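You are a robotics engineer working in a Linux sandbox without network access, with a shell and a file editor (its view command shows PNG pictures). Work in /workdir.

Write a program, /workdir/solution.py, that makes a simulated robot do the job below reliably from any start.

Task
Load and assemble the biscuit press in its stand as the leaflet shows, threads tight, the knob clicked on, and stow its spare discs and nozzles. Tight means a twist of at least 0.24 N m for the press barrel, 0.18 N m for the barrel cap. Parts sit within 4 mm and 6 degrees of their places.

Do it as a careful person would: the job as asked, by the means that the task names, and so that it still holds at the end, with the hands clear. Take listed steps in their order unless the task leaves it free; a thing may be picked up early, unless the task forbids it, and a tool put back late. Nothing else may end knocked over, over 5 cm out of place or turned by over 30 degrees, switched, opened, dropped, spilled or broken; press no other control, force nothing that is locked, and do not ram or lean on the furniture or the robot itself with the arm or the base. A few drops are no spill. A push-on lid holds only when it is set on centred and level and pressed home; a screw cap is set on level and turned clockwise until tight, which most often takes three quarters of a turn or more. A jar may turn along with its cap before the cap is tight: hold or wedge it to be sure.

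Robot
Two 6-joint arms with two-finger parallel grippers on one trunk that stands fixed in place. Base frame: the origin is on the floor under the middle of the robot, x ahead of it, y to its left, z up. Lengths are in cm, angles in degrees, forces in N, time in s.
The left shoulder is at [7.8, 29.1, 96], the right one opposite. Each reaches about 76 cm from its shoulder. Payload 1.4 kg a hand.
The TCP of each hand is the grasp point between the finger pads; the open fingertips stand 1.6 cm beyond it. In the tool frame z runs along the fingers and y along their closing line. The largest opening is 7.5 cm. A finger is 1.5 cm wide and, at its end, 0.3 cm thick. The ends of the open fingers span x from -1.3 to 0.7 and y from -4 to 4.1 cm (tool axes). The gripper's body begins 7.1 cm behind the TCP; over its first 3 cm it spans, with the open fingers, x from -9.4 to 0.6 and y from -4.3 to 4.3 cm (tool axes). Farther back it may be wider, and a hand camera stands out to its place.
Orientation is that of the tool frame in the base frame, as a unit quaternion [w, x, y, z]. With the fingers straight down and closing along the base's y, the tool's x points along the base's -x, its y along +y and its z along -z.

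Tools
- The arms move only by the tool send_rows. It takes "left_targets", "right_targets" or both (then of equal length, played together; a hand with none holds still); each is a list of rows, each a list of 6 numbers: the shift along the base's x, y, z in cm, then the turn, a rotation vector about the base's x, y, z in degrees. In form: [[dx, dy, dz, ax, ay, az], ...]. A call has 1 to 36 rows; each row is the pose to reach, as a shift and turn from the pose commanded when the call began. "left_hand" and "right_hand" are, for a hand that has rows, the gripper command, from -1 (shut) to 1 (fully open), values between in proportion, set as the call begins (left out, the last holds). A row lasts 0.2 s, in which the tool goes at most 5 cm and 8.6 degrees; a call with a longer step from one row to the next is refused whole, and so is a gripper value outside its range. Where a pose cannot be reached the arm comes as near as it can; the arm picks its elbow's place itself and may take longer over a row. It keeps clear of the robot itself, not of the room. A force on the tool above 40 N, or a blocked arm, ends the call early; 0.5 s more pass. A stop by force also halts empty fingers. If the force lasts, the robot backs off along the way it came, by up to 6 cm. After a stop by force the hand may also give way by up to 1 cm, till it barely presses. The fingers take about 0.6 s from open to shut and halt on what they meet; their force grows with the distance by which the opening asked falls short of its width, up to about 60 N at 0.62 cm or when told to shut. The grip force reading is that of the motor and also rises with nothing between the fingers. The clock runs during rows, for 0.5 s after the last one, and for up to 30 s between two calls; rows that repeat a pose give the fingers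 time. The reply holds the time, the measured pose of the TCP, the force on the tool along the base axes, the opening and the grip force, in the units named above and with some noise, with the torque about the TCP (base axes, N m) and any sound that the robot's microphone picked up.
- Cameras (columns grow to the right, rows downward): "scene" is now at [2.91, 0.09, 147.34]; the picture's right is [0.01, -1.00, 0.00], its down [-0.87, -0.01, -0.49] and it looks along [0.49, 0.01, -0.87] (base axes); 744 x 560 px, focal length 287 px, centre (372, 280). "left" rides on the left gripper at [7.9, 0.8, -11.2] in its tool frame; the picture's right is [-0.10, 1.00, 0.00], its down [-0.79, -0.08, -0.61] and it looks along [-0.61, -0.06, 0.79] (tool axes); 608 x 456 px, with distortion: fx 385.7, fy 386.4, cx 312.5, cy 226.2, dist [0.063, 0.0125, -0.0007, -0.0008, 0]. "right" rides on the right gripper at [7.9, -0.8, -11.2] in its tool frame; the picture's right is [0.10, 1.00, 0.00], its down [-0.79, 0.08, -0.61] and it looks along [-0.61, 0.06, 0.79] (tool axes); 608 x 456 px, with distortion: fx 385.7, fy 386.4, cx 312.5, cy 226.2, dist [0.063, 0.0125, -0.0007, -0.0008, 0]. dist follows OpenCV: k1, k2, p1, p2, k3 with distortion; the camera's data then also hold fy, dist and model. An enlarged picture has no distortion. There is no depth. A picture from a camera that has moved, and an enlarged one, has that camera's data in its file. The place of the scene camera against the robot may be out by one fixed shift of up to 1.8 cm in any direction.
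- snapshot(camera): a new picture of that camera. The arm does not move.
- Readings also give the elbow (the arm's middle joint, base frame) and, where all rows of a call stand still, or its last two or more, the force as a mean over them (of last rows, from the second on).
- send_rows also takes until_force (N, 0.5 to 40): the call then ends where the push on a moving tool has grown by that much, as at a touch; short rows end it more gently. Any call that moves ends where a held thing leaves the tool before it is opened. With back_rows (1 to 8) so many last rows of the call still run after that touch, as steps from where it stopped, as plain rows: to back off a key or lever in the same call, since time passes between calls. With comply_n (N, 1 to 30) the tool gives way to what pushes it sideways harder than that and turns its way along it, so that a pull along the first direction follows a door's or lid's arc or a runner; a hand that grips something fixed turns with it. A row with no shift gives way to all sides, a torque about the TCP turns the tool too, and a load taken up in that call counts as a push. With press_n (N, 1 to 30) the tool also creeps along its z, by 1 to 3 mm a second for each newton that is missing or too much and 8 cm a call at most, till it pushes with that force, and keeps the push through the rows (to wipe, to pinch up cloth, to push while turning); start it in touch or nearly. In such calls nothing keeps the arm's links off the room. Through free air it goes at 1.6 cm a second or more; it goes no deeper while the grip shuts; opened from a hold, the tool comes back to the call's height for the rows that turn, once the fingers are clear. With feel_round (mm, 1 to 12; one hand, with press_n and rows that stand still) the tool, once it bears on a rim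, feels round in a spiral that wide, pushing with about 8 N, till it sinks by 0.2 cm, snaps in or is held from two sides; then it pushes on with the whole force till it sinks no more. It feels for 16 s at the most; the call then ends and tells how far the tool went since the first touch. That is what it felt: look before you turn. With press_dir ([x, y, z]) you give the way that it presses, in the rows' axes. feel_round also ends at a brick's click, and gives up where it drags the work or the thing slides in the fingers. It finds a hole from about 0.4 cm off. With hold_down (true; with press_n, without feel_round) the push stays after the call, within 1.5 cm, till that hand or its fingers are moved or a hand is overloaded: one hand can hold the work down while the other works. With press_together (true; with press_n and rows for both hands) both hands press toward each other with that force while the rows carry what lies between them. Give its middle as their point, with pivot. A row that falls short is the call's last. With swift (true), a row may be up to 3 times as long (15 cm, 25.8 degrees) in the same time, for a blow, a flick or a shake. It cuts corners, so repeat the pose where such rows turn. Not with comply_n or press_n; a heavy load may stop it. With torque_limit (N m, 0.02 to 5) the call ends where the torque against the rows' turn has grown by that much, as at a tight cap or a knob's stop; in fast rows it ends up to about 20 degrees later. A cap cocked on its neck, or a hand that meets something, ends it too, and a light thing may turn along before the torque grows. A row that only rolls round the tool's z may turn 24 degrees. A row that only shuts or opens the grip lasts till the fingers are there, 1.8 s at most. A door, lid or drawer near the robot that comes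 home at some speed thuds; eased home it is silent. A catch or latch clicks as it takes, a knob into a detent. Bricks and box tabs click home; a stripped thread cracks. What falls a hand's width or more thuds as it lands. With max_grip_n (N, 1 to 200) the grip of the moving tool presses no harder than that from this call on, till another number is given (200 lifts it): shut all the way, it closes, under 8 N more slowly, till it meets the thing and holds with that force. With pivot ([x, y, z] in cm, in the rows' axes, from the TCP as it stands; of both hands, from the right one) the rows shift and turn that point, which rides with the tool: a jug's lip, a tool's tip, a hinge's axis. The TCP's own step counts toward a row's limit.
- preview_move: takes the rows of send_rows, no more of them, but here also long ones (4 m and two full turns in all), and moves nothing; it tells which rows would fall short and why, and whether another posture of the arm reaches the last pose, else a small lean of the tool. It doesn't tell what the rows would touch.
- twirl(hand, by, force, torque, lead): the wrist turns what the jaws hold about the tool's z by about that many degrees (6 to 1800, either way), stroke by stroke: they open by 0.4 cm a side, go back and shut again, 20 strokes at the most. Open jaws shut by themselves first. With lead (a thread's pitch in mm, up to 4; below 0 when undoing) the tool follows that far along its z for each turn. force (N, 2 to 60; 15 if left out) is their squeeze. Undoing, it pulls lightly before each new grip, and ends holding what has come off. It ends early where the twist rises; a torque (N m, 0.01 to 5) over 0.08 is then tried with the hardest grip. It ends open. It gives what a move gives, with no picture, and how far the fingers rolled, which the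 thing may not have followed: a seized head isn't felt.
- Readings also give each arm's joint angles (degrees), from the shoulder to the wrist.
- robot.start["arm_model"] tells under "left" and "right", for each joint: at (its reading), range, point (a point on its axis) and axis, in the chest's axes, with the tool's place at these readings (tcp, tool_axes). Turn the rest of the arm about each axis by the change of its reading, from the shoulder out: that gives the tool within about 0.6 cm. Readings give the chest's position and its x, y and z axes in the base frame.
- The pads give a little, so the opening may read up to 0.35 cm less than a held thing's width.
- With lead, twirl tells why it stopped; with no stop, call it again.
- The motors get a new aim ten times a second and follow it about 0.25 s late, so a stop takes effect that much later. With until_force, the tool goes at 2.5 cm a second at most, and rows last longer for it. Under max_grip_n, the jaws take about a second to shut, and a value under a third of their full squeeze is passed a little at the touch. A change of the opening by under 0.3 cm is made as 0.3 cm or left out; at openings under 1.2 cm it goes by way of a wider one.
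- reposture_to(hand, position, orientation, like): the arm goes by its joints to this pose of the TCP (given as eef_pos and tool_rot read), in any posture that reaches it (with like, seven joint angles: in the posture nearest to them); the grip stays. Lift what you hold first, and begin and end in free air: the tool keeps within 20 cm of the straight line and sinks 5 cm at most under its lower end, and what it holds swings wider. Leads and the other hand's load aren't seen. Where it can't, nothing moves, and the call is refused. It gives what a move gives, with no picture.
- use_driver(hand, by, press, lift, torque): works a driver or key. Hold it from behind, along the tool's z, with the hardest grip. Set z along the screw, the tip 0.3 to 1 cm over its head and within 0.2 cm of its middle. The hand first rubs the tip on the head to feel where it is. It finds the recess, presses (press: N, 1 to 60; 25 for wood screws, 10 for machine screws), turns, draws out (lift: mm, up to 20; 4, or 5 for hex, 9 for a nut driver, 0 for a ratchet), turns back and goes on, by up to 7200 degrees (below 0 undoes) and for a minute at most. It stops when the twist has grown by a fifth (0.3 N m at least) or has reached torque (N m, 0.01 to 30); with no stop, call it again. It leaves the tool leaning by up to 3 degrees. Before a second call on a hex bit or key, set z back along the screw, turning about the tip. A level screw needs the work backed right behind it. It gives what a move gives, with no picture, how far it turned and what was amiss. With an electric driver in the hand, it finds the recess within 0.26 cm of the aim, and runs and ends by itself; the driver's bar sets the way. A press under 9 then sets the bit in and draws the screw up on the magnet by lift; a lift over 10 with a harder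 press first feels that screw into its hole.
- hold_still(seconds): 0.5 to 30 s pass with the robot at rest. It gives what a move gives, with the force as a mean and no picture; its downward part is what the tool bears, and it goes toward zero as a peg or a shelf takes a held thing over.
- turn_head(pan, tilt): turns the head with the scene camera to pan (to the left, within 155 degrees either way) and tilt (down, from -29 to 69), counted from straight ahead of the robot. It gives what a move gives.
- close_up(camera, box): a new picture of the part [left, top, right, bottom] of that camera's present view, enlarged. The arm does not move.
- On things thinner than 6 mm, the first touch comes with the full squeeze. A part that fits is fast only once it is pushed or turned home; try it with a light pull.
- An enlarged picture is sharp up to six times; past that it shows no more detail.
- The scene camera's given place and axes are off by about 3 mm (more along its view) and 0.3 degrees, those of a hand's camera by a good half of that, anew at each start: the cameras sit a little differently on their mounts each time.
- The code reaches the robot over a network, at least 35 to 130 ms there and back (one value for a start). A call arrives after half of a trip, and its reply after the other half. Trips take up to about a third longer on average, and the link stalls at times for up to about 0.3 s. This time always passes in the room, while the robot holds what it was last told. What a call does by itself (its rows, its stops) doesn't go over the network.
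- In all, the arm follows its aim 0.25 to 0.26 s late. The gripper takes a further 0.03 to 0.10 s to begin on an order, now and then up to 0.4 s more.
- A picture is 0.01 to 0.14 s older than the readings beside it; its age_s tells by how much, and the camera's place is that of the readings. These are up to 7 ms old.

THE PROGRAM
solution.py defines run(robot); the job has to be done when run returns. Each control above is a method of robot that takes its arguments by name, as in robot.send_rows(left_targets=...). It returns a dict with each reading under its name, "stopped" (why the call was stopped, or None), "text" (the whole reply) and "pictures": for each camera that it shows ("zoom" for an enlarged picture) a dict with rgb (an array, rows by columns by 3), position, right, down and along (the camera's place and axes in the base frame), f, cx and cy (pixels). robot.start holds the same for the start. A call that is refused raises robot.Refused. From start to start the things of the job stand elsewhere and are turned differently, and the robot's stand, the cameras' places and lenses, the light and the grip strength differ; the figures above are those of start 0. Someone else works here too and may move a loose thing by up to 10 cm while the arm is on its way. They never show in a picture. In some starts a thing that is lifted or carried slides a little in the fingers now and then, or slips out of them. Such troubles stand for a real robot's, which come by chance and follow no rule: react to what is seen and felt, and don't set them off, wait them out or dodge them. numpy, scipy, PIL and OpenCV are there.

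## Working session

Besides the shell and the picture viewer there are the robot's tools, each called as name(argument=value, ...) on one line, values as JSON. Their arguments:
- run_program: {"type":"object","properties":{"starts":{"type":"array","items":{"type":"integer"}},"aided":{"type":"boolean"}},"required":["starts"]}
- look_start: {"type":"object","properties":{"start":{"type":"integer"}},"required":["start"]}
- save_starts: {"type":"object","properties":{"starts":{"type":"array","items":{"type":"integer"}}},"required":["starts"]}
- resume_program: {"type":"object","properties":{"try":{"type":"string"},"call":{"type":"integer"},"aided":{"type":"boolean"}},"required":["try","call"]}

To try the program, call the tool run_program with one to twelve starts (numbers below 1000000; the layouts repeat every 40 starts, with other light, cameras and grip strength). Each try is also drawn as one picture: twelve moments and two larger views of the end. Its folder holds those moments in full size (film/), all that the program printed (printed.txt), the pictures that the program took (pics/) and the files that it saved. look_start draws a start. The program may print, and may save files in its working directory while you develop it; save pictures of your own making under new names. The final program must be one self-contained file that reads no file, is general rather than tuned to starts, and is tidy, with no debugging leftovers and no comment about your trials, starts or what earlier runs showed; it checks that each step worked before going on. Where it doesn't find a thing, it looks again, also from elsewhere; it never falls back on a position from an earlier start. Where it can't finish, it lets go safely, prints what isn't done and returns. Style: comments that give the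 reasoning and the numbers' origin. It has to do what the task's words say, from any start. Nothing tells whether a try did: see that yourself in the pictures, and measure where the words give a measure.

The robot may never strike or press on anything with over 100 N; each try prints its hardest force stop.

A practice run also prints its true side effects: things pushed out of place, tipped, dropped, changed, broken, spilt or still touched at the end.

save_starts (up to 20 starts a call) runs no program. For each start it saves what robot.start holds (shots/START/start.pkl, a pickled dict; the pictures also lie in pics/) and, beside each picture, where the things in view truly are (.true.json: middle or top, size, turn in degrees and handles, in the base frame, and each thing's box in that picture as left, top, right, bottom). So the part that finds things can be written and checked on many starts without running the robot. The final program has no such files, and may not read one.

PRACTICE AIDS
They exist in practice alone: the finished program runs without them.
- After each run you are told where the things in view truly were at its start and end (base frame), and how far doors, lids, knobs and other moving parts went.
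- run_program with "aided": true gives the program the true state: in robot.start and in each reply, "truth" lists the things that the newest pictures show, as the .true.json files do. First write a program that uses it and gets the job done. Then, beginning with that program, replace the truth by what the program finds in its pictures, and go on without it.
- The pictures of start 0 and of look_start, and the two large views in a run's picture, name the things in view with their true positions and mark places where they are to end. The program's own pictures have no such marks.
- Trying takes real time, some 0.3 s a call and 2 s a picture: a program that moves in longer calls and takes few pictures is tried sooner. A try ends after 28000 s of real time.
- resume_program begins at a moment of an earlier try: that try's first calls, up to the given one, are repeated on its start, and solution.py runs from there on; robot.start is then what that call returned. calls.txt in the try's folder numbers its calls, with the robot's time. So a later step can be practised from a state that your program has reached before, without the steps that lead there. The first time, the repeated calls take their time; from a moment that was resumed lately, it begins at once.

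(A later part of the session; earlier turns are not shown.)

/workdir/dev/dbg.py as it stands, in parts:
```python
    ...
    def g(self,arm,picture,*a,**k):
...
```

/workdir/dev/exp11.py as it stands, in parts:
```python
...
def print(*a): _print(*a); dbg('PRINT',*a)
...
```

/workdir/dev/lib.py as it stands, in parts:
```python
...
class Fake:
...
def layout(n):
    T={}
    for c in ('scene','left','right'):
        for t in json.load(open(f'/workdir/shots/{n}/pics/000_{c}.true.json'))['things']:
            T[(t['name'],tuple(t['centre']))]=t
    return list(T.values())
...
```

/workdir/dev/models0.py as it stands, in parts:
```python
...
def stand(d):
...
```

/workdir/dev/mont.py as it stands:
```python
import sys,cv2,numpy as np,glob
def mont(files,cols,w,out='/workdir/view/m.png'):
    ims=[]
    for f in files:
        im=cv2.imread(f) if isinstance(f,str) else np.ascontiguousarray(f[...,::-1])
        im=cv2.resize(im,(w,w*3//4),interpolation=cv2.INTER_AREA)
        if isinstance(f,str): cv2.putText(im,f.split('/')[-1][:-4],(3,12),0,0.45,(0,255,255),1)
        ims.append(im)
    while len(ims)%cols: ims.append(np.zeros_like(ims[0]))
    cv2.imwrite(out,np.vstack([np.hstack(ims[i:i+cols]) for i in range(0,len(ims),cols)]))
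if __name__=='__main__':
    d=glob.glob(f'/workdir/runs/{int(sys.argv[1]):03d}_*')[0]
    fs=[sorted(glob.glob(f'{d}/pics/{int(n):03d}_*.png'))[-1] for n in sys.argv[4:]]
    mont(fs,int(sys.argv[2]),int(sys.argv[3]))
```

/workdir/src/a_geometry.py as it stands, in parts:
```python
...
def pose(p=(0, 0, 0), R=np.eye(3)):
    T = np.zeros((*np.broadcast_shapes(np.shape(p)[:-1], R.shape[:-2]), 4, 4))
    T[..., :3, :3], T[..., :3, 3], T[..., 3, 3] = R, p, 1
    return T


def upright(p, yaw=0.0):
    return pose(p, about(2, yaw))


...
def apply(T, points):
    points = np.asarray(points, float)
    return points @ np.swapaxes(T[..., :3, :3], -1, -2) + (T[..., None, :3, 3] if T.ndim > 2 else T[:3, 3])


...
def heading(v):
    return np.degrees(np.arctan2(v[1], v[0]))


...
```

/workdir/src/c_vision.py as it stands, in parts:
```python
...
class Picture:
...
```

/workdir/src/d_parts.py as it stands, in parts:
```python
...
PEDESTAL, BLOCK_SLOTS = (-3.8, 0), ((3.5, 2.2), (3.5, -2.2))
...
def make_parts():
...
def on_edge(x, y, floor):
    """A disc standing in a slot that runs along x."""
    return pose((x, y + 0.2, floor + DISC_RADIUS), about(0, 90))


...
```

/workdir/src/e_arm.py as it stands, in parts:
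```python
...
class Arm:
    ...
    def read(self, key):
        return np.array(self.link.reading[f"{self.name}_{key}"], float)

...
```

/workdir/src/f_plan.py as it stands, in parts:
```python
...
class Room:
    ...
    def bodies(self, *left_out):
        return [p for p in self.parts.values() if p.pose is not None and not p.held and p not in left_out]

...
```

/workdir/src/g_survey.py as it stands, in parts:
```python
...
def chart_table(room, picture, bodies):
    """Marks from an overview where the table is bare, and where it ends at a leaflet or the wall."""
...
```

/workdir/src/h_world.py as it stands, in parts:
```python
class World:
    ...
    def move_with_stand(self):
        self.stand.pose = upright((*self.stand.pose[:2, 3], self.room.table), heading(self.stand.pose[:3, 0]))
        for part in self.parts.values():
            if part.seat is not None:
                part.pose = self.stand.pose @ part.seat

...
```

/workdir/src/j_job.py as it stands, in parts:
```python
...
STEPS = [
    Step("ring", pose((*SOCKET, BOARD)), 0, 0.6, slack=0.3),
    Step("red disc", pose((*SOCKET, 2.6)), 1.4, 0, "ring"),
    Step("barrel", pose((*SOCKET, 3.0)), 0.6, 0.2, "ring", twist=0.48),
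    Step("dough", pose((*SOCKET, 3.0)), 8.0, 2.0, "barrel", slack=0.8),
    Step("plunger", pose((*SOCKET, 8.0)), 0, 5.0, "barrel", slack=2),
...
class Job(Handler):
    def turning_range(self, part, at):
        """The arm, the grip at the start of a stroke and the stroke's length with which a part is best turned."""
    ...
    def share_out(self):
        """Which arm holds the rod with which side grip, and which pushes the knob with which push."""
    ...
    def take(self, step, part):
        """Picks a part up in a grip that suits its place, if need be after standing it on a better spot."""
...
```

```bash
cd /workdir && cat src/j_job.py
```

```text
# ---------------------------------------------------------------------------
# The job.
# ---------------------------------------------------------------------------

PUSH = 12.0     # N. The loose stand turns along at 0.2 N m; pushed down like this it holds 0.7 N m.
STRIDE = 10.0   # degrees between two looks at the twist, which grows by 0.04 N m a degree once a thread is home


class Step:
    """One picture of the leaflet. seat: the part's place in the stand's frame; short: how far above that the
    hand ends its way down; entry: how much higher again the part is clear of what it goes into;
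    twist: what a thread is tightened to, in N m."""

    def __init__(self, name, seat, short, entry, receiver=None, twist=0.0, click=False, rim=None, slack=0.4):
        self.name, self.seat, self.short, self.entry = name, seat, short, entry
        self.receiver, self.twist, self.click, self.rim, self.slack = receiver, twist, click, rim or entry, slack
        self.set_on = lifted(seat, short) if twist or click else seat       # where it rests before it is made fast


STEPS = [
    Step("ring", pose((*SOCKET, BOARD)), 0, 0.6, slack=0.3),
    Step("red disc", pose((*SOCKET, 2.6)), 1.4, 0, "ring"),
    Step("barrel", pose((*SOCKET, 3.0)), 0.6, 0.2, "ring", twist=0.48),
    Step("dough", pose((*SOCKET, 3.0)), 8.0, 2.0, "barrel", slack=0.8),
    Step("plunger", pose((*SOCKET, 8.0)), 0, 5.0, "barrel", slack=2),
    Step("cap", pose((*SOCKET, 12.05)), 0.6, 4.55, "plunger", twist=0.36, rim=3.4, slack=0.8),
    Step("knob", pose((*SOCKET, 16.05)), 0.3, 0.85, "plunger", click=True, slack=0.45),
    Step("blue disc", on_edge(*SLOTS[0], BOARD), 0, 1.6, slack=1),
    Step("yellow disc", on_edge(*SLOTS[1], BOARD), 0, 1.6, slack=1),
    Step("first nozzle", pose((*PEGS[0], BOARD)), 0, 1.2),
    Step("second nozzle", pose((*PEGS[1], BOARD)), 0, 1.2)]


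def clockwise(T, degrees):
    return T @ upright((0, 0, 0), -np.asarray(degrees, float))


class Job(Handler):
    def turning_range(self, part, at):
        """The arm, the grip at the start of a stroke and the stroke's length with which a part is best turned."""
        grips, costs = rim_grips(part, np.arange(-30, 31, 7.5))
        turns, options = np.arange(0, 360, STRIDE), []
        for arm in self.arms:
            each = self.grip_costs(arm, clockwise(at, turns), grips, part.width + 1.2, HOVER, self.room.bodies(part))
            for count in range(3, 19):
                total = costs + np.mean([np.roll(each, -k, 0) for k in range(count + 1)], axis=0) + 30 / count
                first, grip = np.unravel_index(total.argmin(), total.shape)
                options.append((total.min(), arm, clockwise(pose(), turns[first]) @ grips[grip], count * STRIDE))
        cost, *choice = min(options, key=lambda option: option[0])
        if not np.isfinite(cost):
            raise Failure(f"no hand has room to turn the {part.name}")
        return choice

    def stroke(self, arm, at, grip, length, twist, idle, felt):
        """Turns what the hand grips by up to length degrees, pushing down: in one go while the thread runs free,
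        then bit by bit. idle collects what the twist reads on a free thread. Returns the angle and the twist at the end."""
        turned, stride = 0.0, length
        while turned < length and felt < twist:
            further = min(turned + (stride if felt < 0.12 else STRIDE / 4), length)
            path = arm.solve(clockwise(at, np.linspace(turned, further, max(int((further - turned) / 5), 3) + 1)) @ grip)
            try:
                arm.bear_down(path, PUSH, **{"torque_limit": 0.2} if further - turned > STRIDE else {})
            except Stopped:
                if further - turned <= STRIDE:
                    raise
                turned, stride = max(-wrap(heading((inv(at) @ arm.tool() @ inv(grip))[:3, 0]) + 90) + 90, 0), STRIDE
                continue
            turned, reading = further, arm.read("moment")[2]
            felt = reading - np.median(idle)
            if felt < 0.12:
                idle.append(reading)
        return turned, felt

    def screw(self, step, part):
        """Turns a part that sits on its thread until it is tight, taking a new grip for each stroke."""
        def place():
            return self.stand.pose @ lifted(step.seat, step.short / 2)
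        part.seat = lifted(step.seat, step.short / 2)
        arm, grip, length = self.turning_range(part, place())
        self.calibrate(arm)
        arm.set_fingers(part.width + 1.2)
        self.bring(arm, lifted(place() @ grip, HOVER))
        self.sight_work(arm, part)
        arm.settle(lifted(place() @ grip, 2), tolerance=(0.15, 0.4))
        arm.line(place() @ grip, 0.6)
        total, idle, felt = 0.0, [0.07], 0.0
        while felt < step.twist:
            if total > 1800:
                raise Failure(f"the {part.name} does not take its thread")
            if total:
                arm.follow(arm.solve(clockwise(place(), np.linspace(length, 0, int(length / 7) + 2)[1:]) @ grip))
            self.sight_work(arm, part)
            arm.settle(place() @ grip, tolerance=(0.1, 0.2))
            arm.set_fingers(0, 45)
            turned, felt = self.stroke(arm, place(), grip, length, step.twist, idle, felt)
            total += turned
            arm.play([arm.rest(arm.joints)] * 2)
            arm.set_fingers(part.width + 1.2, 45)
        arm.line(lifted(arm.tool(), HOVER), 0.8)
        self.check(arm, part, step.seat)

    def side_grips(self, back=0.0, up=0.0):
        """Tool poses all round the rod, in the 2.5 cm between cap and knob, with the fingers' slanted edges
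        flat on the cap and their upper corners 0.65 cm past the rod's axis; or so far back and up from there."""
        cap, R = self.parts["cap"], about(2, np.arange(0, 360, 5)) @ about(1, 54) @ DOWN
        return pose(cap.pose[:3, 3] + Z * (cap.height + up) - R @ (-0.69, 0, 1.6) - (0.15 + back) * unit(R[:, :, 2] * (1, 1, 0)), R)

    def pushes(self, up):
        """Tool poses, leaning by up to 45 degrees, with the lowest corner of the shut fingertips so far above the knob."""
        knob = self.parts["knob"]
        leans = [(a, b, 0) for a in range(-45, 46, 15) for b in range(-45, 46, 15) if np.hypot(a, b) <= 45]
        R = (about(2, np.arange(0, 360, 15))[:, None] @ rot(leans) @ DOWN).reshape(-1, 3, 3)
        corners = np.array([R @ (x, 0, 1.6) for x in (-0.69, 0.68)])
        return pose(apply(knob.pose, Z * knob.height) + up * Z - corners[corners[..., 2].argmin(0), np.arange(len(R))], R)

    def share_out(self):
        """Which arm holds the rod with which side grip, and which pushes the knob with which push."""
        room, options = self.room, []
        others = room.bodies(*(self.parts[name] for name in ("cap", "plunger", "knob")))
        for holder, pusher in (self.arms, self.arms[::-1]):
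            holds = sum(room.cost(holder, T, hand_balls(3), others, 2) for T in (self.side_grips(), self.side_grips(4, 1.5)))
            for grip in np.flatnonzero(np.isfinite(holds))[::2]:
                room.busy = {holder: arm_balls(holder, holder.solve(self.side_grips()[grip, None]), hand_balls(0.7))}
                costs = sum(room.cost(pusher, self.pushes(up), hand_balls(0), room.bodies(self.parts["knob"]), 4) for up in (0, 3))
                costs += holds[grip] + (angle_from_down(self.pushes(0)[:, :3, 2]) / 25) ** 2
                options.append((costs.min(), holder, grip, pusher, costs.argmin()))
        room.busy = {}
        cost, *choice = min(options, key=lambda option: option[0], default=[np.inf])
        if not np.isfinite(cost):
            raise Failure("the hands cannot both get at the knob")
        return choice

    def clamp_rod(self, arm, grip):
        """Pinches the rod with the fingers resting on the cap. A push on the knob then goes into the cap, not the dough."""
        arm.set_fingers(3)
        self.bring(arm, self.side_grips(4, 1.5)[grip])
        for opening, back, up in ((3, 2.5, 0.5), (3, 0, 0.4), (1.5, 0, 0.3)):
            arm.set_fingers(opening)
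            picture = self.picture(arm.name)
            self.sight_stand(arm, picture)
            self.sight(arm, picture, self.parts["cap"], spread(0.05, 0.3), 0.4)
            arm.settle(self.side_grips(back, up)[grip], tolerance=(0.1, 0.2))
        self.lower(arm, self.side_grips(0, -0.15)[grip])
        arm.set_fingers(0)
        if arm.opening < 0.3:
            raise Failure("the fingers missed the rod")

    def push_knob(self, arm, push):
        """Pushes on the knob with the shut fingertips, harder and harder. Tells whether it was heard to snap on."""
        arm.set_fingers(0, 20)
        self.bring(arm, self.pushes(3)[push])
        self.sight_work(arm, self.parts["knob"])
        arm.settle(self.pushes(1)[push], tolerance=(0.15, 0.3))
        self.lower(arm, self.pushes(-0.3)[push])
        q = arm.joints
        snapped = any("snap" in arm.bear_down([q, q], force)["text"] for force in range(8, 37, 4))
        arm.play([arm.rest(q)] * 2)
        return snapped

    def click_on(self):
        holder, grip, pusher, push = self.share_out()
        for arm in (pusher, holder):
            self.calibrate(arm)
        try:
            self.clamp_rod(holder, grip)
            self.room.busy[holder] = arm_balls(holder, holder.joints[None], hand_balls(holder.opening))
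            snapped = self.push_knob(pusher, push)
        finally:
            self.back_off(pusher)
            self.park(pusher)
            self.room.busy = {}
            if norm(step_between(holder.tool(), self.side_grips()[grip])[:3]) < 4:      # it has to come out sideways
                holder.set_fingers(3)
                holder.line(lifted(holder.tool(), 0.4))
                holder.line(self.side_grips(4, 1.5)[grip], 0.8)
        if not snapped:
            raise Failure("the knob did not snap on")

    def take(self, step, part):
        """Picks a part up in a grip that suits its place, if need be after standing it on a better spot."""
        def plan():
            target = self.stand.pose @ lifted(step.seat, step.short + 0.4 * (step.entry == 0))
            return target, self.plan(part, part.pose, [target], step.entry + HOVER, by_faces=step.seat[2, 2] < 0.5 and 45 < part.tilt < 135)
        target, grasp = plan()
        if grasp is None or part.name == "barrel" and part.tilt > 30:
            self.stage(part, target, step.entry + HOVER)
            target, grasp = plan()
        if grasp is None:
            raise Failure(f"no hand can take the {part.name} to its place")
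        self.pick(part, grasp)
        return grasp, inv(target) @ grasp.target

    def put(self, step):
        part = self.parts[step.name]
        if part.name == "red disc" and norm(part.middle - self.parts["ring"].middle) < 1.5:
            return self.check(self.nudge(part), part, step.seat)
        grasp, turn = self.take(step, part)
        arm, goal = grasp.arm, lifted(step.seat, step.short) @ turn
        if not step.entry:      # it is dropped in, with the lower corners of the fingertips just above the rim
            goal = lifted(goal, 0.69 * abs(grasp.grip[2, 0]))
        for hop in (0.08, 0.11, 0.14):
            target = self.aim(arm, goal, step.entry + 0.7, self.parts.get(step.receiver))
            left = self.lower(arm, target @ inv(arm.hold), step.rim, hop)
            if left < step.slack:
                break
            arm.line(lifted(arm.tool(), step.entry + 1.5 - left), 0.5)
        else:
            raise Failure(f"the {part.name} does not go in")
        if not step.entry:
            arm.settle(target @ inv(arm.hold), apply(arm.hold, np.zeros(3)), (0.04, 0.4))
        self.release(arm, grasp.width + 0.8, HOVER)
        self.check(arm, part, step.set_on @ turn)

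    def sight_seated(self, arm, picture, part):
        """Fits a part in its seat and returns its pose, or None if it is not seen there."""
        expected = part.pose
        others = [body for body in neighbours(picture, part, self.in_view(arm)) if body is not self.parts["barrel"]]
        if part.name == "dough":        # the barrel's wall blurs its edges, but its colour shows through
            veiled = Fit(picture, Body([turned("veiled", 2.2, part.height, 1.6)], pose(part.middle - Z * part.height / 2)), EXACT, others)
            return expected if veiled.colour_share(0) > 0.65 else None
        if part.name == "red disc":     # it may hang with one edge on the ring's rim and the other in the ring's hole
            hanging = [pose(part.middle) @ upright((0, 0, 0), a) @ pose((0.2, 0, 0.5), about(1, -21)) @ pose(-0.2 * Z) for a in range(0, 360, 30)]
            fits = [Fit(picture, Body(part.solids, T), spread(0.1, 3), others).refine() for T in [expected] + hanging]
            best = max(fits, key=lambda fit: fit.score)
            return best.pose if best.score > TRACKED else None
        return part.pose if self.sight(arm, picture, part, spread(0.25, 1.5 if part.name == "plunger" else 5), 0.6) else None

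    def check(self, arm, part, seat):
        """Makes sure that a part sits within 4 mm and 6 degrees of a seat; what one look doubts, two more decide."""
        part.seat, seen = seat, None
        self.move_with_stand()
        self.bring(arm, self.look_out(arm, arm.tool(), seat, part))
        for picture in chain([self.picture(arm.name)], self.views(arm, part.middle, 24, 2)):
            if not self.sight_stand(arm, picture):
                continue
            expected, found = part.pose, self.sight_seated(arm, picture, part)
            self.move_with_stand()
            if found is not None:
                seen, off = found, inv(expected) @ found
                if norm(apply(off, Z * part.grip) - Z * part.grip) < 0.4 and angle(off[:3, 2], Z) < 6:
                    return
        part.seat, part.pose, part.done = None, seen, False
        raise Failure(f"the {part.name} is not seen in its place")

    def nudge(self, disc):
        """Pushes a disc that hangs on the ring's rim into the ring, by closing the fingers just above that rim."""
        ring = self.parts["ring"]
        R = about(2, heading(disc.pose[:3, 2]) + np.array([[90], [-90]])) @ about(1, np.arange(-30, 31, 10)) @ DOWN

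        def tools(up):
            return pose(apply(ring.pose, Z * ring.height) + (up + 0.69 * np.abs(R[..., 2, :1])) * Z - R @ TIP, R).reshape(-1, 4, 4)
        costs = np.array([self.room.cost(arm, tools(0.1), hand_balls(6.4), self.room.bodies(disc, ring)) for arm in self.arms])
        side, k = np.unravel_index((costs + (angle_from_down(tools(0)[:, :3, 2]) / 22) ** 2).argmin(), costs.shape)
        arm = self.arms[side]
        self.calibrate(arm)
        arm.set_fingers(6.4)
        self.bring(arm, tools(HOVER)[k])
        for up in (1.5, 0.1):
            self.sight_work(arm, ring)
            arm.settle(tools(up)[k], tolerance=(0.1, 0.1))
        arm.set_fingers(3.4, 10)
        arm.set_fingers(6.4, 10)
        arm.line(tools(HOVER)[k], 0.8)
        return arm

    def back_off(self, arm):
        """Lifts a hand straight up until it is clear of all things."""
        for _ in range(4):
            if self.room.clearance(arm, arm.joints[None], self.balls(arm), self.room.bodies())[0] < 2:
                arm.line(lifted(arm.tool(), 2), 0.8)

    def free_hands(self):
        """Puts back what a hand still holds, lets go of all else, and lifts the hands clear."""
        for arm in self.arms:
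            arm.play([arm.rest(arm.joints)] * 4)
            part = arm.load
            if part and arm.opening > arm.held_width / 2:
                self.back_off(arm)
                self.set_down(arm, arm.taken_from)
            elif part:
                arm.load, part.held, part.pose = None, False, None
            elif arm.read("finger_force") > 2:
                arm.set_fingers(min(arm.opening + 1.5, FULL_OPENING))
            self.back_off(arm)

    def recover(self, step):
        """After a mishap: frees the hands, and finds out anew where the parts of this step are."""
        part, holder = self.parts[step.name], max(self.arms, key=lambda arm: norm(arm.joints - PARKED))
        over_seat = part.held and norm(((holder.tool() @ holder.hold) - self.stand.pose @ step.seat)[:2, 3]) < 4
        self.free_hands()
        self.look_round()
        for other in (self.parts.get(step.receiver), part):
            if other and (other.seat is not None or other is part and over_seat and part.pose is None):
                with suppress(Failure):
                    self.check(holder, other, step.set_on if other.seat is None else other.seat)

    def carry_out(self, step):
        part = self.parts[step.name]
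        if part.pose is None:
            self.find(part)
        if part.seat is None:
            self.put(step)
        if step.twist:
            self.screw(step, part)
        if step.click:
            self.click_on()
        part.done = True

    def to_do(self):
        return [step for step in STEPS if not self.parts[step.name].done]

    def work(self):
        """Does the leaflet's first open step, again and again, until none is left or one keeps going wrong."""
        mishaps, failed = Counter(), None
        while self.to_do():
            try:
                if failed:
                    self.recover(failed)
                failed = None
                self.carry_out(self.to_do()[0])
            except Failure as failure:
                failed = failed or self.to_do()[0]
                mishaps[failed] += 1
                print(f"At the {failed.name}: {failure}.")
                if mishaps[failed] == 6:
                    return


def run(robot):
    job = Job(robot)
    for task in (job.survey, job.work):
        try:
            task()
        except Failure as failure:
            print(f"Stopped because {failure}.")
            break
    try:
        job.free_hands()
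        for arm in job.arms:
            job.park(arm)
    except Failure as failure:
        print(f"The hands are not clear: {failure}.")
    print(f"Not done: {', '.join(step.name for step in job.to_do())}." if job.to_do() else "The press is assembled.")
```

```bash
cd /workdir && cat dev/dbg.py dev/exp11.py dev/lib.py dev/log.sh dev/ov.py dev/ed.py; cat dev/resume.txt
```

```text
# ---- development wrappers ----
import pickle,time,os,traceback,sys,glob
exec(open('/workdir/dev/draw.py').read())
np.set_printoptions(precision=2,suppress=True,linewidth=200)
LOGF=open('dbg.txt','w'); CALLS=[0]; W=[None]; FITS=[]; TIMES={}; T0=time.time()
_print=print
def dbg(*a): _print(f'[{CALLS[0]}]',*a,file=LOGF,flush=True)
_call=Link.call
def call(self,control,**k):
    t0=time.time(); r=_call(self,control,**k); TIMES[control]=TIMES.get(control,np.zeros(2))+(1,time.time()-t0)
    if control!='preview_move': CALLS[0]+=1
    if r.get('stopped') or 'sound' in r.get('text','').lower() or 'hear' in r.get('text','').lower(): dbg('TEXT',control,r.get('stopped'),[l for l in r['text'].split('\n') if not l.startswith(('left_','right_','chest','head','t:'))])
    return r
Link.call=call
def wrapfit(name):
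    f=getattr(World,name)
    def g(self,arm,picture,*a,**k):
        del FITS[:]; n=0; r=f(self,arm,picture,*a,**k)
        ft=max(FITS[n:],key=lambda x:x.score) if FITS[n:] else None
        if ft is not None:
            dbg(' ',name,getattr(ft.body,'name','?'),r,f'sc {ft.score:.2f} col {ft.colour_share(0):.2f} seen {ft.seen:.0f} cam',ft.state[:6],'body',ft.state[6:])
            if name!='sight_fingers':
                cv2.imwrite(f'ov/{CALLS[0]:04d}.png',np.asarray(picture.shot['rgb'])[...,::-1])
                pickle.dump(dict(shot={k:v for k,v in picture.shot.items() if k!='rgb'},hue=self.hues[arm.name],start=ft.start,prior=ft.prior,state=ft.state,score=ft.score,truth=self.link.reading.get('truth'),stand=self.stand.pose,result=(r,ft.body.pose),name=ft.body.name,held=ft.body.held,opening=arm.opening,
                    others=[(getattr(b,'name','hand'),b.pose,b.held) for b in ft.others]),open(f"ov/{CALLS[0]:04d}_{len(picture.__dict__.get('dbgfits',[]))}.pkl",'wb'))
            picture.__dict__.setdefault('dbgfits',[]).append(ft)
            cv2.imwrite(f'ov/{CALLS[0]:04d}_{arm.name[0]}.jpg',overlay(picture.dbgfits,1.5,crop=False)[...,::-1])
        del FITS[:]
        return r
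    setattr(World,name,g)
os.makedirs('ov',exist_ok=True)
_refine=Fit.refine
def refine(self):
    _refine(self); FITS.append(self); del FITS[:-40]; return self
Fit.refine=refine
wrapfit('sight'); wrapfit('sight_fingers'); wrapfit('sight_load')
VERB=[False]; JV=[False]
_follow=Arm.follow
def follow(self,path,*a,**k):
    q0=self.joints; r=_follow(self,path,*a,**k)
    if VERB[0]: dbg('   follow at',(self.tool()@self.hold)[:3,3] if self.load else apply(self.tool(),TIP),'miss',step_between(self.tool(),self.tool(path[-1])),'F',self.read('contact_force'))
    if JV[0]: dbg('   J want',path[-1]-q0,'miss',path[-1]-self.joints,'drag',self.drag[0],self.drag[1])
    return r
Arm.follow=follow
_settle=Arm.settle
def settle(self,T,point=TIP,*a,**k):
    c=CALLS[0]; _settle(self,T,point,*a,**k); dbg('  settle',CALLS[0]-c,'calls, miss',apply(T,point)-apply(self.tool(),point),step_between(self.tool(),T)[3:])
Arm.settle=settle
_sf=Arm.set_fingers
def sf(self,o,*a,**k):
    _sf(self,o,*a,**k); dbg('  fingers',o,'->',self.opening,self.read('finger_force'))
Arm.set_fingers=sf
def save(w,tag):
    st=dict(calls=CALLS[0],hues=w.hues,room={k:v for k,v in w.room.__dict__.items() if k not in('parts','busy')},overview=(w.overview.shot,w.overview.table_hue),
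        parts={n:{k:(v.name if k=='carrier' and v else v) for k,v in p.__dict__.items() if k in('pose','seat','held','carrier','laid_out','done')} for n,p in w.parts.items()},
        arms=[{k:(v.name if k=='load' and v else v) for k,v in a.__dict__.items() if k!='link'} for a in w.arms],
        extra={k:v for k,v in w.__dict__.items() if isinstance(v,(int,float,set,bool,np.ndarray))})
    pickle.dump(st,open(f'state_{CALLS[0]}.pkl','wb')); dbg('SAVED',tag)
def restore(cls,robot,path):
    st=pickle.load(open(path,'rb'))
    pics=robot.start.get('pictures',{})
    for n in('left','right'): pics.setdefault(n,st['overview'][0])
    robot.start['pictures']=pics
    for k,v in (('chest position',[0.02,-0.02,96.0]),): robot.start.setdefault(k,v)
    w=cls(robot); w.hues=st['hues']; w.room.__dict__.update(st['room']); w.overview=Picture(*st['overview']); CALLS[0]=st['calls']; w.__dict__.update(st['extra'])
    for n,d in st['parts'].items(): w.parts[n].__dict__.update(d); w.parts[n].carrier=w.parts.get(d.get('carrier'))
    for a,d in zip(w.arms,st['arms']):
        a.__dict__.update(d); a.load=w.parts[d['load']] if d['load'] else None
    return w

def begin(cls,robot):
    if robot.start['t']>0:
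        path=open('/workdir/dev/resume.txt').read().strip(); return restore(cls,robot,glob.glob('/workdir/runs/'+path)[0])
    w=cls(robot); w.survey(); dbg({n:(p.middle.round(1).tolist() if p.pose is not None else None) for n,p in w.parts.items()}); save(w,'survey'); return w
def tr(r,names):
    return ' '.join(f"{t['name'][-6:]}{t['centre']}y{t['yaw']:.0f}t{t['tilt']}" for t in r.get('truth',[]) if any(n in t['name'] for n in names))
def wraplog(cls,name,verb=False,show=lambda r:r):
    f=getattr(cls,name)
    def g(self,*a,**k):
        old=VERB[0]; VERB[0]=verb or old; t=time.process_time()
        try: r=f(self,*a,**k)
        finally: VERB[0]=old
        dbg(name,show(r),f'{time.process_time()-t:.1f}s'); return r
    setattr(cls,name,g)
wraplog(Handler,'lower',True); wraplog(Job,'stroke'); wraplog(Job,'turning_range',show=lambda r:(r[0].name,angle(r[1][:3,2],-Z),r[2]))
wraplog(Job,'take',show=lambda r:(r[0].arm.name,round(r[0].cost,1),'tilt',angle((r[0].target@r[0].grip)[:3,2],-Z).round()))
_bd=Arm.bear_down
def bd(self,path,force,**k):
    r=_bd(self,path,force,**k); dbg('   bear',force,'z',self.tool()[2,3].round(2),'lag',(path[-1]-self.joints)[5].round(2),'F',self.read('contact_force'),'M',self.read('moment')); return r
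Arm.bear_down=bd
def print(*a): _print(*a); dbg('PRINT',*a)
wraplog(World,'look_round',show=lambda r:{n[:6]:(p.middle.round().astype(int).tolist() if p.pose is not None else None) for n,p in W[0].parts.items() if p.seat is None}); wraplog(World,'find'); wraplog(Job,'push_knob')
_co=Job.carry_out
def co(self,step):
    _co(self,step)
    dbg('DONE',step.name,f"t={self.link.reading['t']:.0f}",tr(self.link.reading,[step.name.split()[-1]])); save(self,step.name)
Job.carry_out=co
_ss=Job.sight_seated
def ss(self,arm,picture,part):
    e=part.pose; del FITS[:]; r=_ss(self,arm,picture,part)
    if part.name in('dough','red disc'): cv2.imwrite(f'ov/{CALLS[0]:04d}.png',np.asarray(picture.shot['rgb'])[...,::-1])
    dbg('seated?',part.name,None if r is None else ((apply(r,Z*part.grip)-apply(e,Z*part.grip)),angle(e[:3,2],r[:3,2]).round(1)),np.array([f.score for f in FITS]) if FITS else ''); return r
Job.sight_seated=ss
_run=run; _Job=Job
def run(robot):
    global Job
    def make(robot):
        w=W[0]=begin(_Job,robot); w.survey=lambda:None; return w
    Job=make
    try: _run(robot)
    except Exception: dbg(traceback.format_exc())
    dbg('TIMES',{k:v.round().tolist() for k,v in TIMES.items()},'cpu',round(time.process_time()),'wall',round(time.time()-T0))
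    if W[0]:
        try:
            r=W[0].link.call('snapshot',camera='scene'); cv2.imwrite('end.png',np.asarray(W[0].enlarged(W[0].stand.middle+(4,0,0),(12,16)).shot['rgb'])[...,::-1])
        except Exception: pass
import glob,pickle,sys,time,json
for _f in sorted(glob.glob('/workdir/src/[a-z]_*.py')): exec(compile(open(_f).read(),_f,'exec'))
sys.path.insert(0,'/workdir/dev')
from mont import mont
np.set_printoptions(precision=2,suppress=True,linewidth=200)
exec(open('/workdir/dev/draw.py').read())
class Fake:
    def __init__(s,n): s.start=pickle.load(open(f'/workdir/shots/{n}/start.pkl','rb'))
def load_log(n): return pickle.load(open(glob.glob(f'/workdir/runs/{n:03d}_*')[0]+'/log.pkl','rb'))
def load_fit(path):
    d=pickle.load(open(path,'rb')); run=path.split('/ov/')[0]; n=int(path.split('/')[-1][:4])
    fs=[f'{run}/ov/{n:04d}.png']
    shot=dict(d['shot'],rgb=cv2.imread(fs[0])[...,::-1].copy()); pic=Picture(shot,d['hue']); pic.pose=d['start'][0]
    def body(nm,T,held):
        b=Body(finger_solids(d['opening']),T) if nm=='hand' else make_parts()[nm]; b.pose=T; b.held=held; return b
    C=np.linalg.inv(d['prior'])
    return d,Fit(pic,body(d['name'],d['start'][1],d['held']),C[6:,6:],[body(*o) for o in d['others']],C[:6,:6])
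def layout(n):
    T={}
    for c in ('scene','left','right'):
        for t in json.load(open(f'/workdir/shots/{n}/pics/000_{c}.true.json'))['things']:
            T[(t['name'],tuple(t['centre']))]=t
    return list(T.values())
def stand_of(n):
    t=[t for t in layout(n) if t['name']=='press stand']
    return upright((*t[0]['centre'][:2],73),t[0]['yaw']) if t else None
#!/bin/bash
# log.sh RUN [from to] : brief or full dbg log
f=$(ls -d /workdir/runs/$(printf %03d $1)_*${S:+start$S} | head -1)/dbg.txt
if [ -z "$2" ]; then grep -v -e '   bear' -e 'follow at' -e '  sight' -e '  settle' -e '  fingers' -e ' J want' -e '^  File' -e '^    ' -e SAVED $f | sed 's/np.float64//g' | cut -c1-220
else awk -F'[][]' -v a=$2 -v b=$3 '($2>=a&&$2<=b)' $f | sed 's/np.float64//g; s/  */ /g' | cut -c1-200; fi
import sys,glob
sys.path.insert(0,'/workdir/dev')
from mont import mont
d=glob.glob(f'/workdir/runs/{int(sys.argv[1]):03d}_*')[0]
fs=sorted(glob.glob(d+'/ov/*.jpg'))
if len(sys.argv)>4: fs=[f for f in fs if any(int(a.split('-')[0])<=int(f.split('/')[-1][:4])<=int(a.split('-')[-1]) for a in sys.argv[4:])]
mont(fs,int(sys.argv[2]),int(sys.argv[3]))
def sub(f,a,b,n=1):
    f=f if '/' in f else __import__('glob').glob(f'/workdir/src/{f}_*.py')[0]
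    s=open(f).read(); assert s.count(a)>=1,(f,a); assert n==0 or s.count(a)==1,('many',f,a); open(f,'w').write(s.replace(a,b))
def between(f,a,b,new):
    f=f if '/' in f else __import__('glob').glob(f'/workdir/src/{f}_*.py')[0]
    s=open(f).read(); i=s.index(a); j=s.index(b,i+1) if b else len(s); open(f,'w').write(s[:i]+new+s[j:])
030_*/state_86.pkl
```

```bash
cd /workdir && ls shots | wc -l && python3 - <<'E'
exec(open('/workdir/dev/lib.py').read())
for t in layout(4): print({k:v for k,v in t.items() if k in('name','centre','yaw','tilt','size')})
E
S=4 dev/log.sh 42 | grep -v -e TEXT -e stroke | head -30; ls runs/042_start4
```

```text
40
{'name': 'press stand', 'centre': [50.5, 6.6, 74.9], 'size': [21.0, 9.5, 3.8], 'yaw': -82.0, 'tilt': 0}
{'name': 'six-sided end ring', 'centre': [37.1, 24.0, 73.8], 'size': [5.6, 6.5, 1.6], 'yaw': 4.0, 'tilt': 0}
{'name': 'pattern disc', 'centre': [49.0, -12.6, 75.4], 'size': [4.4, 4.4, 0.4], 'yaw': -93.0, 'tilt': 0}
{'name': 'pattern disc', 'centre': [50.7, -20.0, 76.4], 'size': [4.4, 4.4, 0.4], 'yaw': -93.0, 'tilt': 93}
{'name': 'pattern disc', 'centre': [46.3, -19.8, 76.4], 'size': [4.4, 4.4, 0.4], 'yaw': -93.0, 'tilt': 93}
{'name': 'chilled dough roll', 'centre': [32.1, 11.0, 75.9], 'size': [3.5, 3.5, 5.0], 'yaw': 88.0, 'tilt': 0}
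{'name': 'plunger', 'centre': [31.0, 0.3, 77.6], 'size': [3.8, 3.8, 9.2], 'yaw': 73.0, 'tilt': 0}
{'name': 'piping nozzle', 'centre': [37.7, 2.1, 74.9], 'size': [2.5, 2.4, 3.8], 'yaw': -46.0, 'tilt': 0}
{'name': 'piping nozzle', 'centre': [39.0, -15.8, 74.9], 'size': [2.5, 2.4, 3.8], 'yaw': 63.0, 'tilt': 0}
{'name': 'press barrel', 'centre': [57.5, 29.3, 75.3], 'size': [4.5, 4.5, 10.0], 'yaw': 35.0, 'tilt': 90}
{'name': 'barrel cap', 'centre': [44.5, 35.0, 73.7], 'size': [5.4, 5.4, 1.5], 'yaw': 112.0, 'tilt': 0}
{'name': 'plunger knob', 'centre': [54.3, 43.1, 74.4], 'size': [3.6, 3.6, 2.9], 'yaw': -98.0, 'tilt': 0}
{'name': 'saucer', 'centre': [32.1, 11.0, 73.6], 'size': [8.4, 8.2, 1.1], 'yaw': 88.0, 'tilt': 0}
{'name': 'drying block', 'centre': [48.8, -16.4, 74.4], 'size': [14.0, 8.0, 2.8], 'yaw': -93.0, 'tilt': 0}
{'name': 'leaflet', 'centre': [68.4, 3.0, 86.3], 'size': [42.0, 19.3, 26.5], 'yaw': -89.0, 'tilt': 0}
{'name': 'pineapple biscuit', 'centre': [32.4, 53.6, 74.5], 'size': [3.0, 3.0, 2.1], 'yaw': -70.0, 'tilt': 0}
[8] {'stand': [50.4, 5.4, 75.6], 'drying block': [48.7, -17.6, 75.1], 'saucer': [32.0, 10.0, 74.3], 'ring': [37.0, 22.9, 74.5], 'cap': [44.5, 33.9, 74.5], 'barrel': [57.7, 28.7, 75.5], 'dough': [32.0, 10.0, 76.5], 'plung
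[23] take ('left', (0.2), 'tilt', (0.0)) 0.7s
[50] lower 0.0691859025064332 0.1s
[53] seated? ring (array([ 0.05, -0.06,  0.12]), (0.9)) 
[53] DONE ring t=105 d ring[49.8, 12.3, 76.0]y158t0
[73] take ('right', (2.5), 'tilt', (30.0)) 0.7s
[81] lower -0.2913265928743414 0.0s
[87] seated? red disc (array([0., 0., 0.]), (0.4)) [0.7  0.21 0.18 0.21 0.2  0.24 0.36 0.43 0.52 0.46 0.38 0.32 0.21]
[87] DONE red disc t=165 n disc[49.6, 12.3, 75.8]y-43t0 n disc[50.7, -20.0, 76.4]y-93t93 n disc[46.3, -19.8, 76.4]y-93t93
[87] PRINT At the barrel: no hand can take the barrel where it lies.
[94] look_round {'stand': [50, 5, 76], 'drying': [49, -18, 75], 'saucer': [32, 10, 74], 'cap': [44, 34, 74], 'barrel': [57, 28, 75], 'dough': [32, 10, 77], 'plunge': None, 'knob': [54, 42, 75], 'blue d': [46, -21, 77], '
[97] seated? ring (array([ 0.04,  0.02, -0.01]), (0.7)) 
[97] PRINT At the barrel: no hand can take the barrel where it lies.
[104] look_round {'stand': [50, 5, 76], 'drying': [49, -18, 75], 'saucer': [32, 10, 74], 'cap': [44, 34, 74], 'barrel': [57, 28, 75], 'dough': [32, 10, 77], 'plunge': None, 'knob': [54, 42, 75], 'blue d': [46, -21, 77], 
[107] seated? ring (array([ 0.06,  0.02, -0.02]), (0.7)) 
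[107] PRINT At the barrel: no hand can take the barrel where it lies.
[114] look_round {'stand': [50, 5, 76], 'drying': [49, -18, 75], 'saucer': [32, 10, 74], 'cap': [44, 34, 74], 'barrel': [57, 28, 75], 'dough': [32, 10, 77], 'plunge': None, 'knob': [54, 42, 75], 'blue d': [46, -21, 77], 
[117] seated? ring (array([ 0.05,  0.02, -0.02]), (0.6)) 
[117] PRINT At the barrel: no hand can take the barrel where it lies.
[124] look_round {'stand': [50, 5, 76], 'drying': [49, -18, 75], 'saucer': [32, 10, 74], 'cap': [44, 34, 74], 'barrel': [58, 28, 75], 'dough': [32, 10, 77], 'plunge': None, 'knob': [54, 42, 75], 'blue d': [46, -21, 77], 
[127] seated? ring (array([ 0.05,  0.02, -0.01]), (0.6)) 
[127] PRINT At the barrel: no hand can take the barrel where it lies.
[134] look_round {'stand': [50, 5, 76], 'drying': [49, -18, 75], 'saucer': [32, 10, 74], 'cap': [45, 34, 74], 'barrel': [57, 28, 75], 'dough': [32, 10, 77], 'plunge': None, 'knob': [54, 42, 75], 'blue d': [46, -21, 77], 
[137] seated? ring (array([ 0.06,  0.02, -0.02]), (0.7)) 
[137] PRINT At the barrel: no hand can take the barrel where it lies.
[140] PRINT Not done: barrel, dough, plunger, cap, knob, blue disc, yellow disc, first nozzle, second nozzle.
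[140] TIMES {'send_rows': [89.0, 126.0], 'turn_head': [1.0, 1.0], 'snapshot': [26.0, 26.0], 'close_up': [24.0, 18.0]} cpu 43 wall 213
calls.txt
dbg.txt
end.png
film
film.png
ov
pics
printed.txt
solution.py
state_53.pkl
state_8.pkl
state_87.pkl
```

```bash
cd /workdir && S=5 dev/log.sh 42 685 790 | grep -v -e 'follow at' | cut -c1-170 | head -70
```

```text
[686] sight stand True sc 0.66 col 0.92 seen 95 cam [ 0.04 -0.05 -0.01 0.06 -0.01 -0.09] body [-0.07 0.05 -0. -0. -0. 0.16]
[686] sight first nozzle True sc 0.46 col 0.81 seen 18 cam [ 0. 0. -0. 0.01 0. 0. ] body [-0.01 -0.03 0.17 1.36 0.35 0.07]
[686] seated? first nozzle (array([-0. , -0.05, 0.17]), (1.4)) 
[686] DONE first nozzle t=1311 nozzle[18.6, -18.5, 74.9]y-35t0 nozzle[38.9, -4.5, 77.1]y112t0
[686] SAVED first nozzle
[687] fingers 4.5 -> 4.47 0.1
[689] sight second nozzle True sc 0.50 col 0.98 seen 7 cam [ 0.01 0. 0.06 0. 0.01 -0. ] body [-0.27 -0.36 -0. 0. -0. -0. ]
[695] settle 6 calls, miss [-0.07 -0.04 0.2 ] [-0.22 0.61 0.05]
[697] sight second nozzle True sc 0.95 col 0.98 seen 6 cam [-0.02 -0.04 0.12 -0.01 0.01 0.01] body [-0.01 0.06 -0.01 -0.01 0. -0.01]
[705] PRINT At the second nozzle: the right hand does not get where it should.
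[716] look_round {'stand': [37, 5, 75], 'drying': [32, -19, 74], 'saucer': [24, 9, 74], 'second': [17, -18, 75]} 0.7s
[717] fingers 4.5 -> 4.47 0.1
[719] sight second nozzle True sc 0.59 col 0.98 seen 7 cam [ 0. 0. 0.08 0. 0. -0. ] body [-0.21 -0.37 -0. 0. 0. 0. ]
[722] settle 3 calls, miss [-0.1 -0.02 -0.21] [-0.16 -0.44 0.45]
[724] sight second nozzle True sc 0.91 col 0.98 seen 6 cam [-0. -0.03 0.1 -0.01 0. 0.01] body [-0.03 0.06 -0.01 -0.01 0. 0. ]
[732] PRINT At the second nozzle: the right hand does not get where it should.
[743] look_round {'stand': [37, 5, 75], 'drying': [32, -19, 74], 'saucer': [24, 9, 74], 'second': [17, -18, 75]} 0.7s
[744] fingers 4.5 -> 4.47 0.0
[746] sight second nozzle True sc 0.80 col 0.98 seen 7 cam [ 0. 0.01 0.08 0. 0.01 -0. ] body [-0.2 -0.44 -0.01 0. 0. 0.01]
[748] settle 2 calls, miss [-0.12 0.04 0.08] [ 0.09 0.31 -0.2 ]
[750] sight second nozzle True sc 0.93 col 0.98 seen 6 cam [ 0.01 -0.02 0.09 -0.01 0.01 0.01] body [-0.05 0.04 -0.01 -0. -0. -0.01]
[758] PRINT At the second nozzle: the right hand does not get where it should.
[769] look_round {'stand': [37, 5, 75], 'drying': [32, -19, 74], 'saucer': [24, 9, 74], 'second': [17, -18, 75]} 0.7s
[770] fingers 4.5 -> 4.47 0.1
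[772] sight second nozzle True sc 0.58 col 0.98 seen 7 cam [ 0.01 0.01 0.06 0. 0.01 -0. ] body [-0.27 -0.42 -0. 0. -0. -0. ]
[774] settle 2 calls, miss [-0.07 0.01 0.01] [ 0.09 -0.43 0.13]
[776] sight second nozzle True sc 0.64 col 0.95 seen 9 cam [-0.02 -0. -0.16 0.16 -0.2 -0.01] body [-0.05 -0.06 0.01 -0.1 0.17 0.07]
[783] settle 7 calls, miss [ 0.23 0.06 -0.08] [-0.03 -0.38 -0.21]
[784] fingers 0 -> 2.37 21.5
[785] take ('right', (4.4), 'tilt', (30.0)) 0.3s
[787] sight stand True sc 0.61 col 0.91 seen 106 cam [ 0.27 0.01 -0.19 -0.13 0.27 -0.26] body [-0.08 0.01 0. 0. -0. 0.22]
[787] sight_load second nozzle True sc 0.27 col 0.75 seen 6 cam [-0. -0. -0. -0. 0. 0.] body [ 0.31 0.49 0.01 -1.6 0.66 1.25]
[790] settle 3 calls, miss [0.08 0.02 0.27] [ 0.78 -0.85 -0.14]
```

```bash
cd /workdir && sed -n 695,706p runs/042_start5/calls.txt | cut -c1-400; grep -n "" runs/042_start5/calls.txt | sed -n 1,3p | cut -c1-300; grep -a -E '^\[(69[5-9]|70[0-5])\]' runs/042_start5/dbg.txt | cut -c1-250
```

```text
695 1326.5 s send_rows
696 1328.7 s send_rows
697 1329.0 s snapshot
698 1330.7 s send_rows
699 1332.3 s send_rows
700 1334.1 s send_rows
701 1335.7 s send_rows
702 1337.3 s send_rows
703 1339.0 s send_rows
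704 1340.6 s send_rows
705 1341.5 s reposture_to
706 1342.9 s send_rows
1:1 2.6 s send_rows
2:2 6.6 s send_rows
3:3 7.9 s turn_head
[695]   settle 6 calls, miss [-0.07 -0.04  0.2 ] [-0.22  0.61  0.05]
[697]   sight second nozzle True sc 0.95 col 0.98 seen 6 cam [-0.02 -0.04  0.12 -0.01  0.01  0.01] body [-0.01  0.06 -0.01 -0.01  0.   -0.01]
[705] PRINT At the second nozzle: the right hand does not get where it should.
```

View /workdir/runs/042_start5/ov/0697_r.jpg

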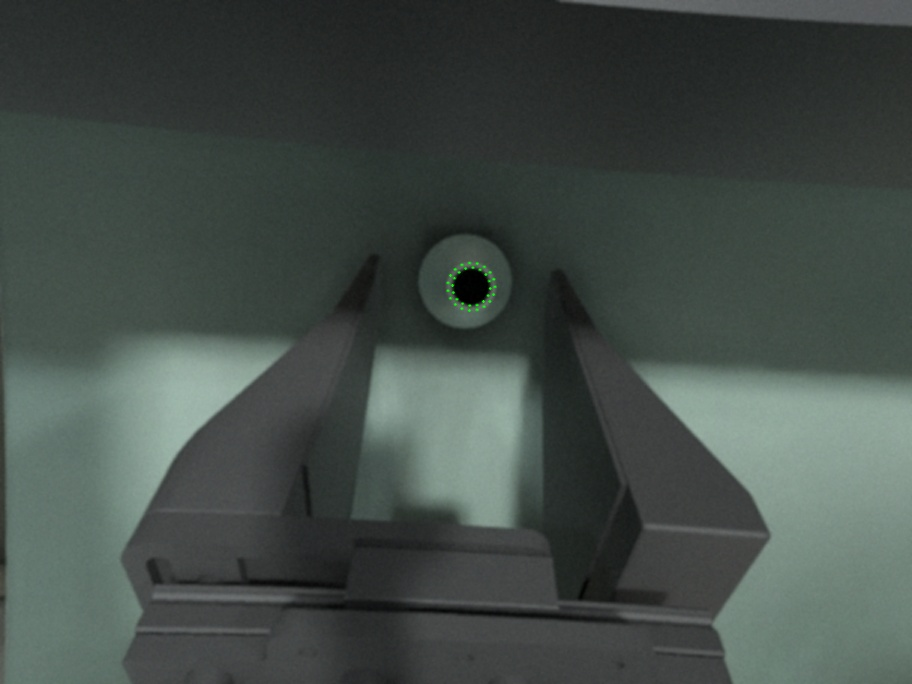

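```bash
cd /workdir && cat > dev/plans.py <<'E'
exec(open('/workdir/dev/lib.py').read())
NAMES={'press stand':'stand','six-sided end ring':'ring','chilled dough roll':'dough','plunger':'plunger','press barrel':'barrel','barrel cap':'cap','plunger knob':'knob','saucer':'saucer','drying block':'drying block'}
def world(n,err=None):
    f=Fake(n); j=Job(f); j.room.table=73.0; noz=['first nozzle','second nozzle']; L=layout(n)
    for t in L:
        nm=NAMES.get(t['name']) or (noz.pop(0) if t['name']=='piping nozzle' and noz else None)
        if not nm: continue
        p=j.parts[nm]; base=upright((*t['centre'][:2],73),t['yaw'])
        if nm=='barrel':
            T=base@upright((0,0,0),BY)@p.laid_out; T[:2,3]+=np.array(t['centre'][:2])-apply(T,Z*5)[:2]; p.pose=T
        elif nm=='dough': p.pose=base@p.laid_out
        else: p.pose=base
    r=j.parts['drying block']
    if r.pose is not None:
        j.parts['red disc'].pose=r.pose@pose((*PEDESTAL,2.2)); j.parts['blue disc'].pose=r.pose@on_edge(*BLOCK_SLOTS[0],1.2); j.parts['yellow disc'].pose=r.pose@on_edge(*BLOCK_SLOTS[1],1.2)
    j.overview=Picture(f.start['pictures']['scene']); chart_table(j.room,j.overview,j.room.bodies())
    j.room.bare=np.maximum(j.room.bare,np.where((np.arange(190)[:,None]*.5+5<45)&(np.arange(190)[:,None]*.5+5>20)&(np.abs(np.arange(320)*.5-75)<36),6,0))
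    if err is not None:
        for a in j.arms: a.error[:6]=err.normal(0,2,6)
    return j
BY=0
def dry(j,out):
    for step in STEPS:
        p=j.parts[step.name]
        if p.pose is None: out.append(f'{step.name[:4]}:?'); continue
        got=[]
        def pick(part,g): got.append(g); part.carrier=None
        def set_down(arm,t): p.pose=t
        j.pick,j.set_down=pick,set_down
        try: j.take(step,p); out.append(f"{step.name[:4]}:"+'+'.join(f'{g.arm.name[0]}{g.cost:.0f}' for g in got))
        except Failure as e: out.append(f'{step.name[:4]}:FAIL')
        p.seat=step.seat; j.move_with_stand()
        try:
            if step.twist: a,g,l=j.turning_range(p,p.pose); out.append(f'({a.name[0]}{l:.0f})')
            if step.click: h,g,pu,k=j.share_out(); out.append(f'({h.name[0]})')
        except Failure as e: out.append('(FAIL)')
if __name__=='__main__':
    for n in (map(int,sys.argv[1:]) if sys.argv[1:] else range(40)):
        j=world(n); out=[]
        if j.stand.pose is None: print(n,'no stand'); continue
        dry(j,out); print(n,' '.join(out),flush=True)
E
python3 - <<'E'
import pickle
exec(open('/workdir/dev/lib.py').read())
st=pickle.load(open('/workdir/runs/042_start4/state_87.pkl','rb'))
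print(st['parts']['barrel']['pose'], heading(st['parts']['barrel']['pose'][:3,2]))
print(make_parts()['barrel'].laid_out)
st=pickle.load(open('/workdir/runs/042_start5/state_8.pkl','rb'))
print(heading(st['parts']['barrel']['pose'][:3,2]), [t['yaw'] for t in layout(5) if t['name']=='press barrel'])
E
```

```text
[[-0.05  0.77  0.64 54.56]
 [ 0.07  0.64 -0.77 32.5 ]
 [-1.    0.01 -0.09 75.9 ]
 [ 0.    0.    0.    1.  ]] -50.32240891358259
[[ 0.    0.    1.   -1.65]
 [ 0.    1.    0.    0.  ]
 [-1.    0.    0.    2.27]
 [ 0.    0.    0.    1.  ]]
129.3214977065094 [130.0]
```

```bash
cd /workdir && ls runs/042_start4/pics | head -12; python3 - <<'E'
exec(open('/workdir/dev/lib.py').read())
fs=sorted(glob.glob('/workdir/runs/042_start4/pics/*zoom*.png'))[:4]
mont(fs,2,700)
E
```

```text
000_left.json
000_left.png
000_right.json
000_right.png
000_scene.json
000_scene.png
005_scene.json
005_scene.png
006_zoom.json
006_zoom.png
007_zoom.json
007_zoom.png
```

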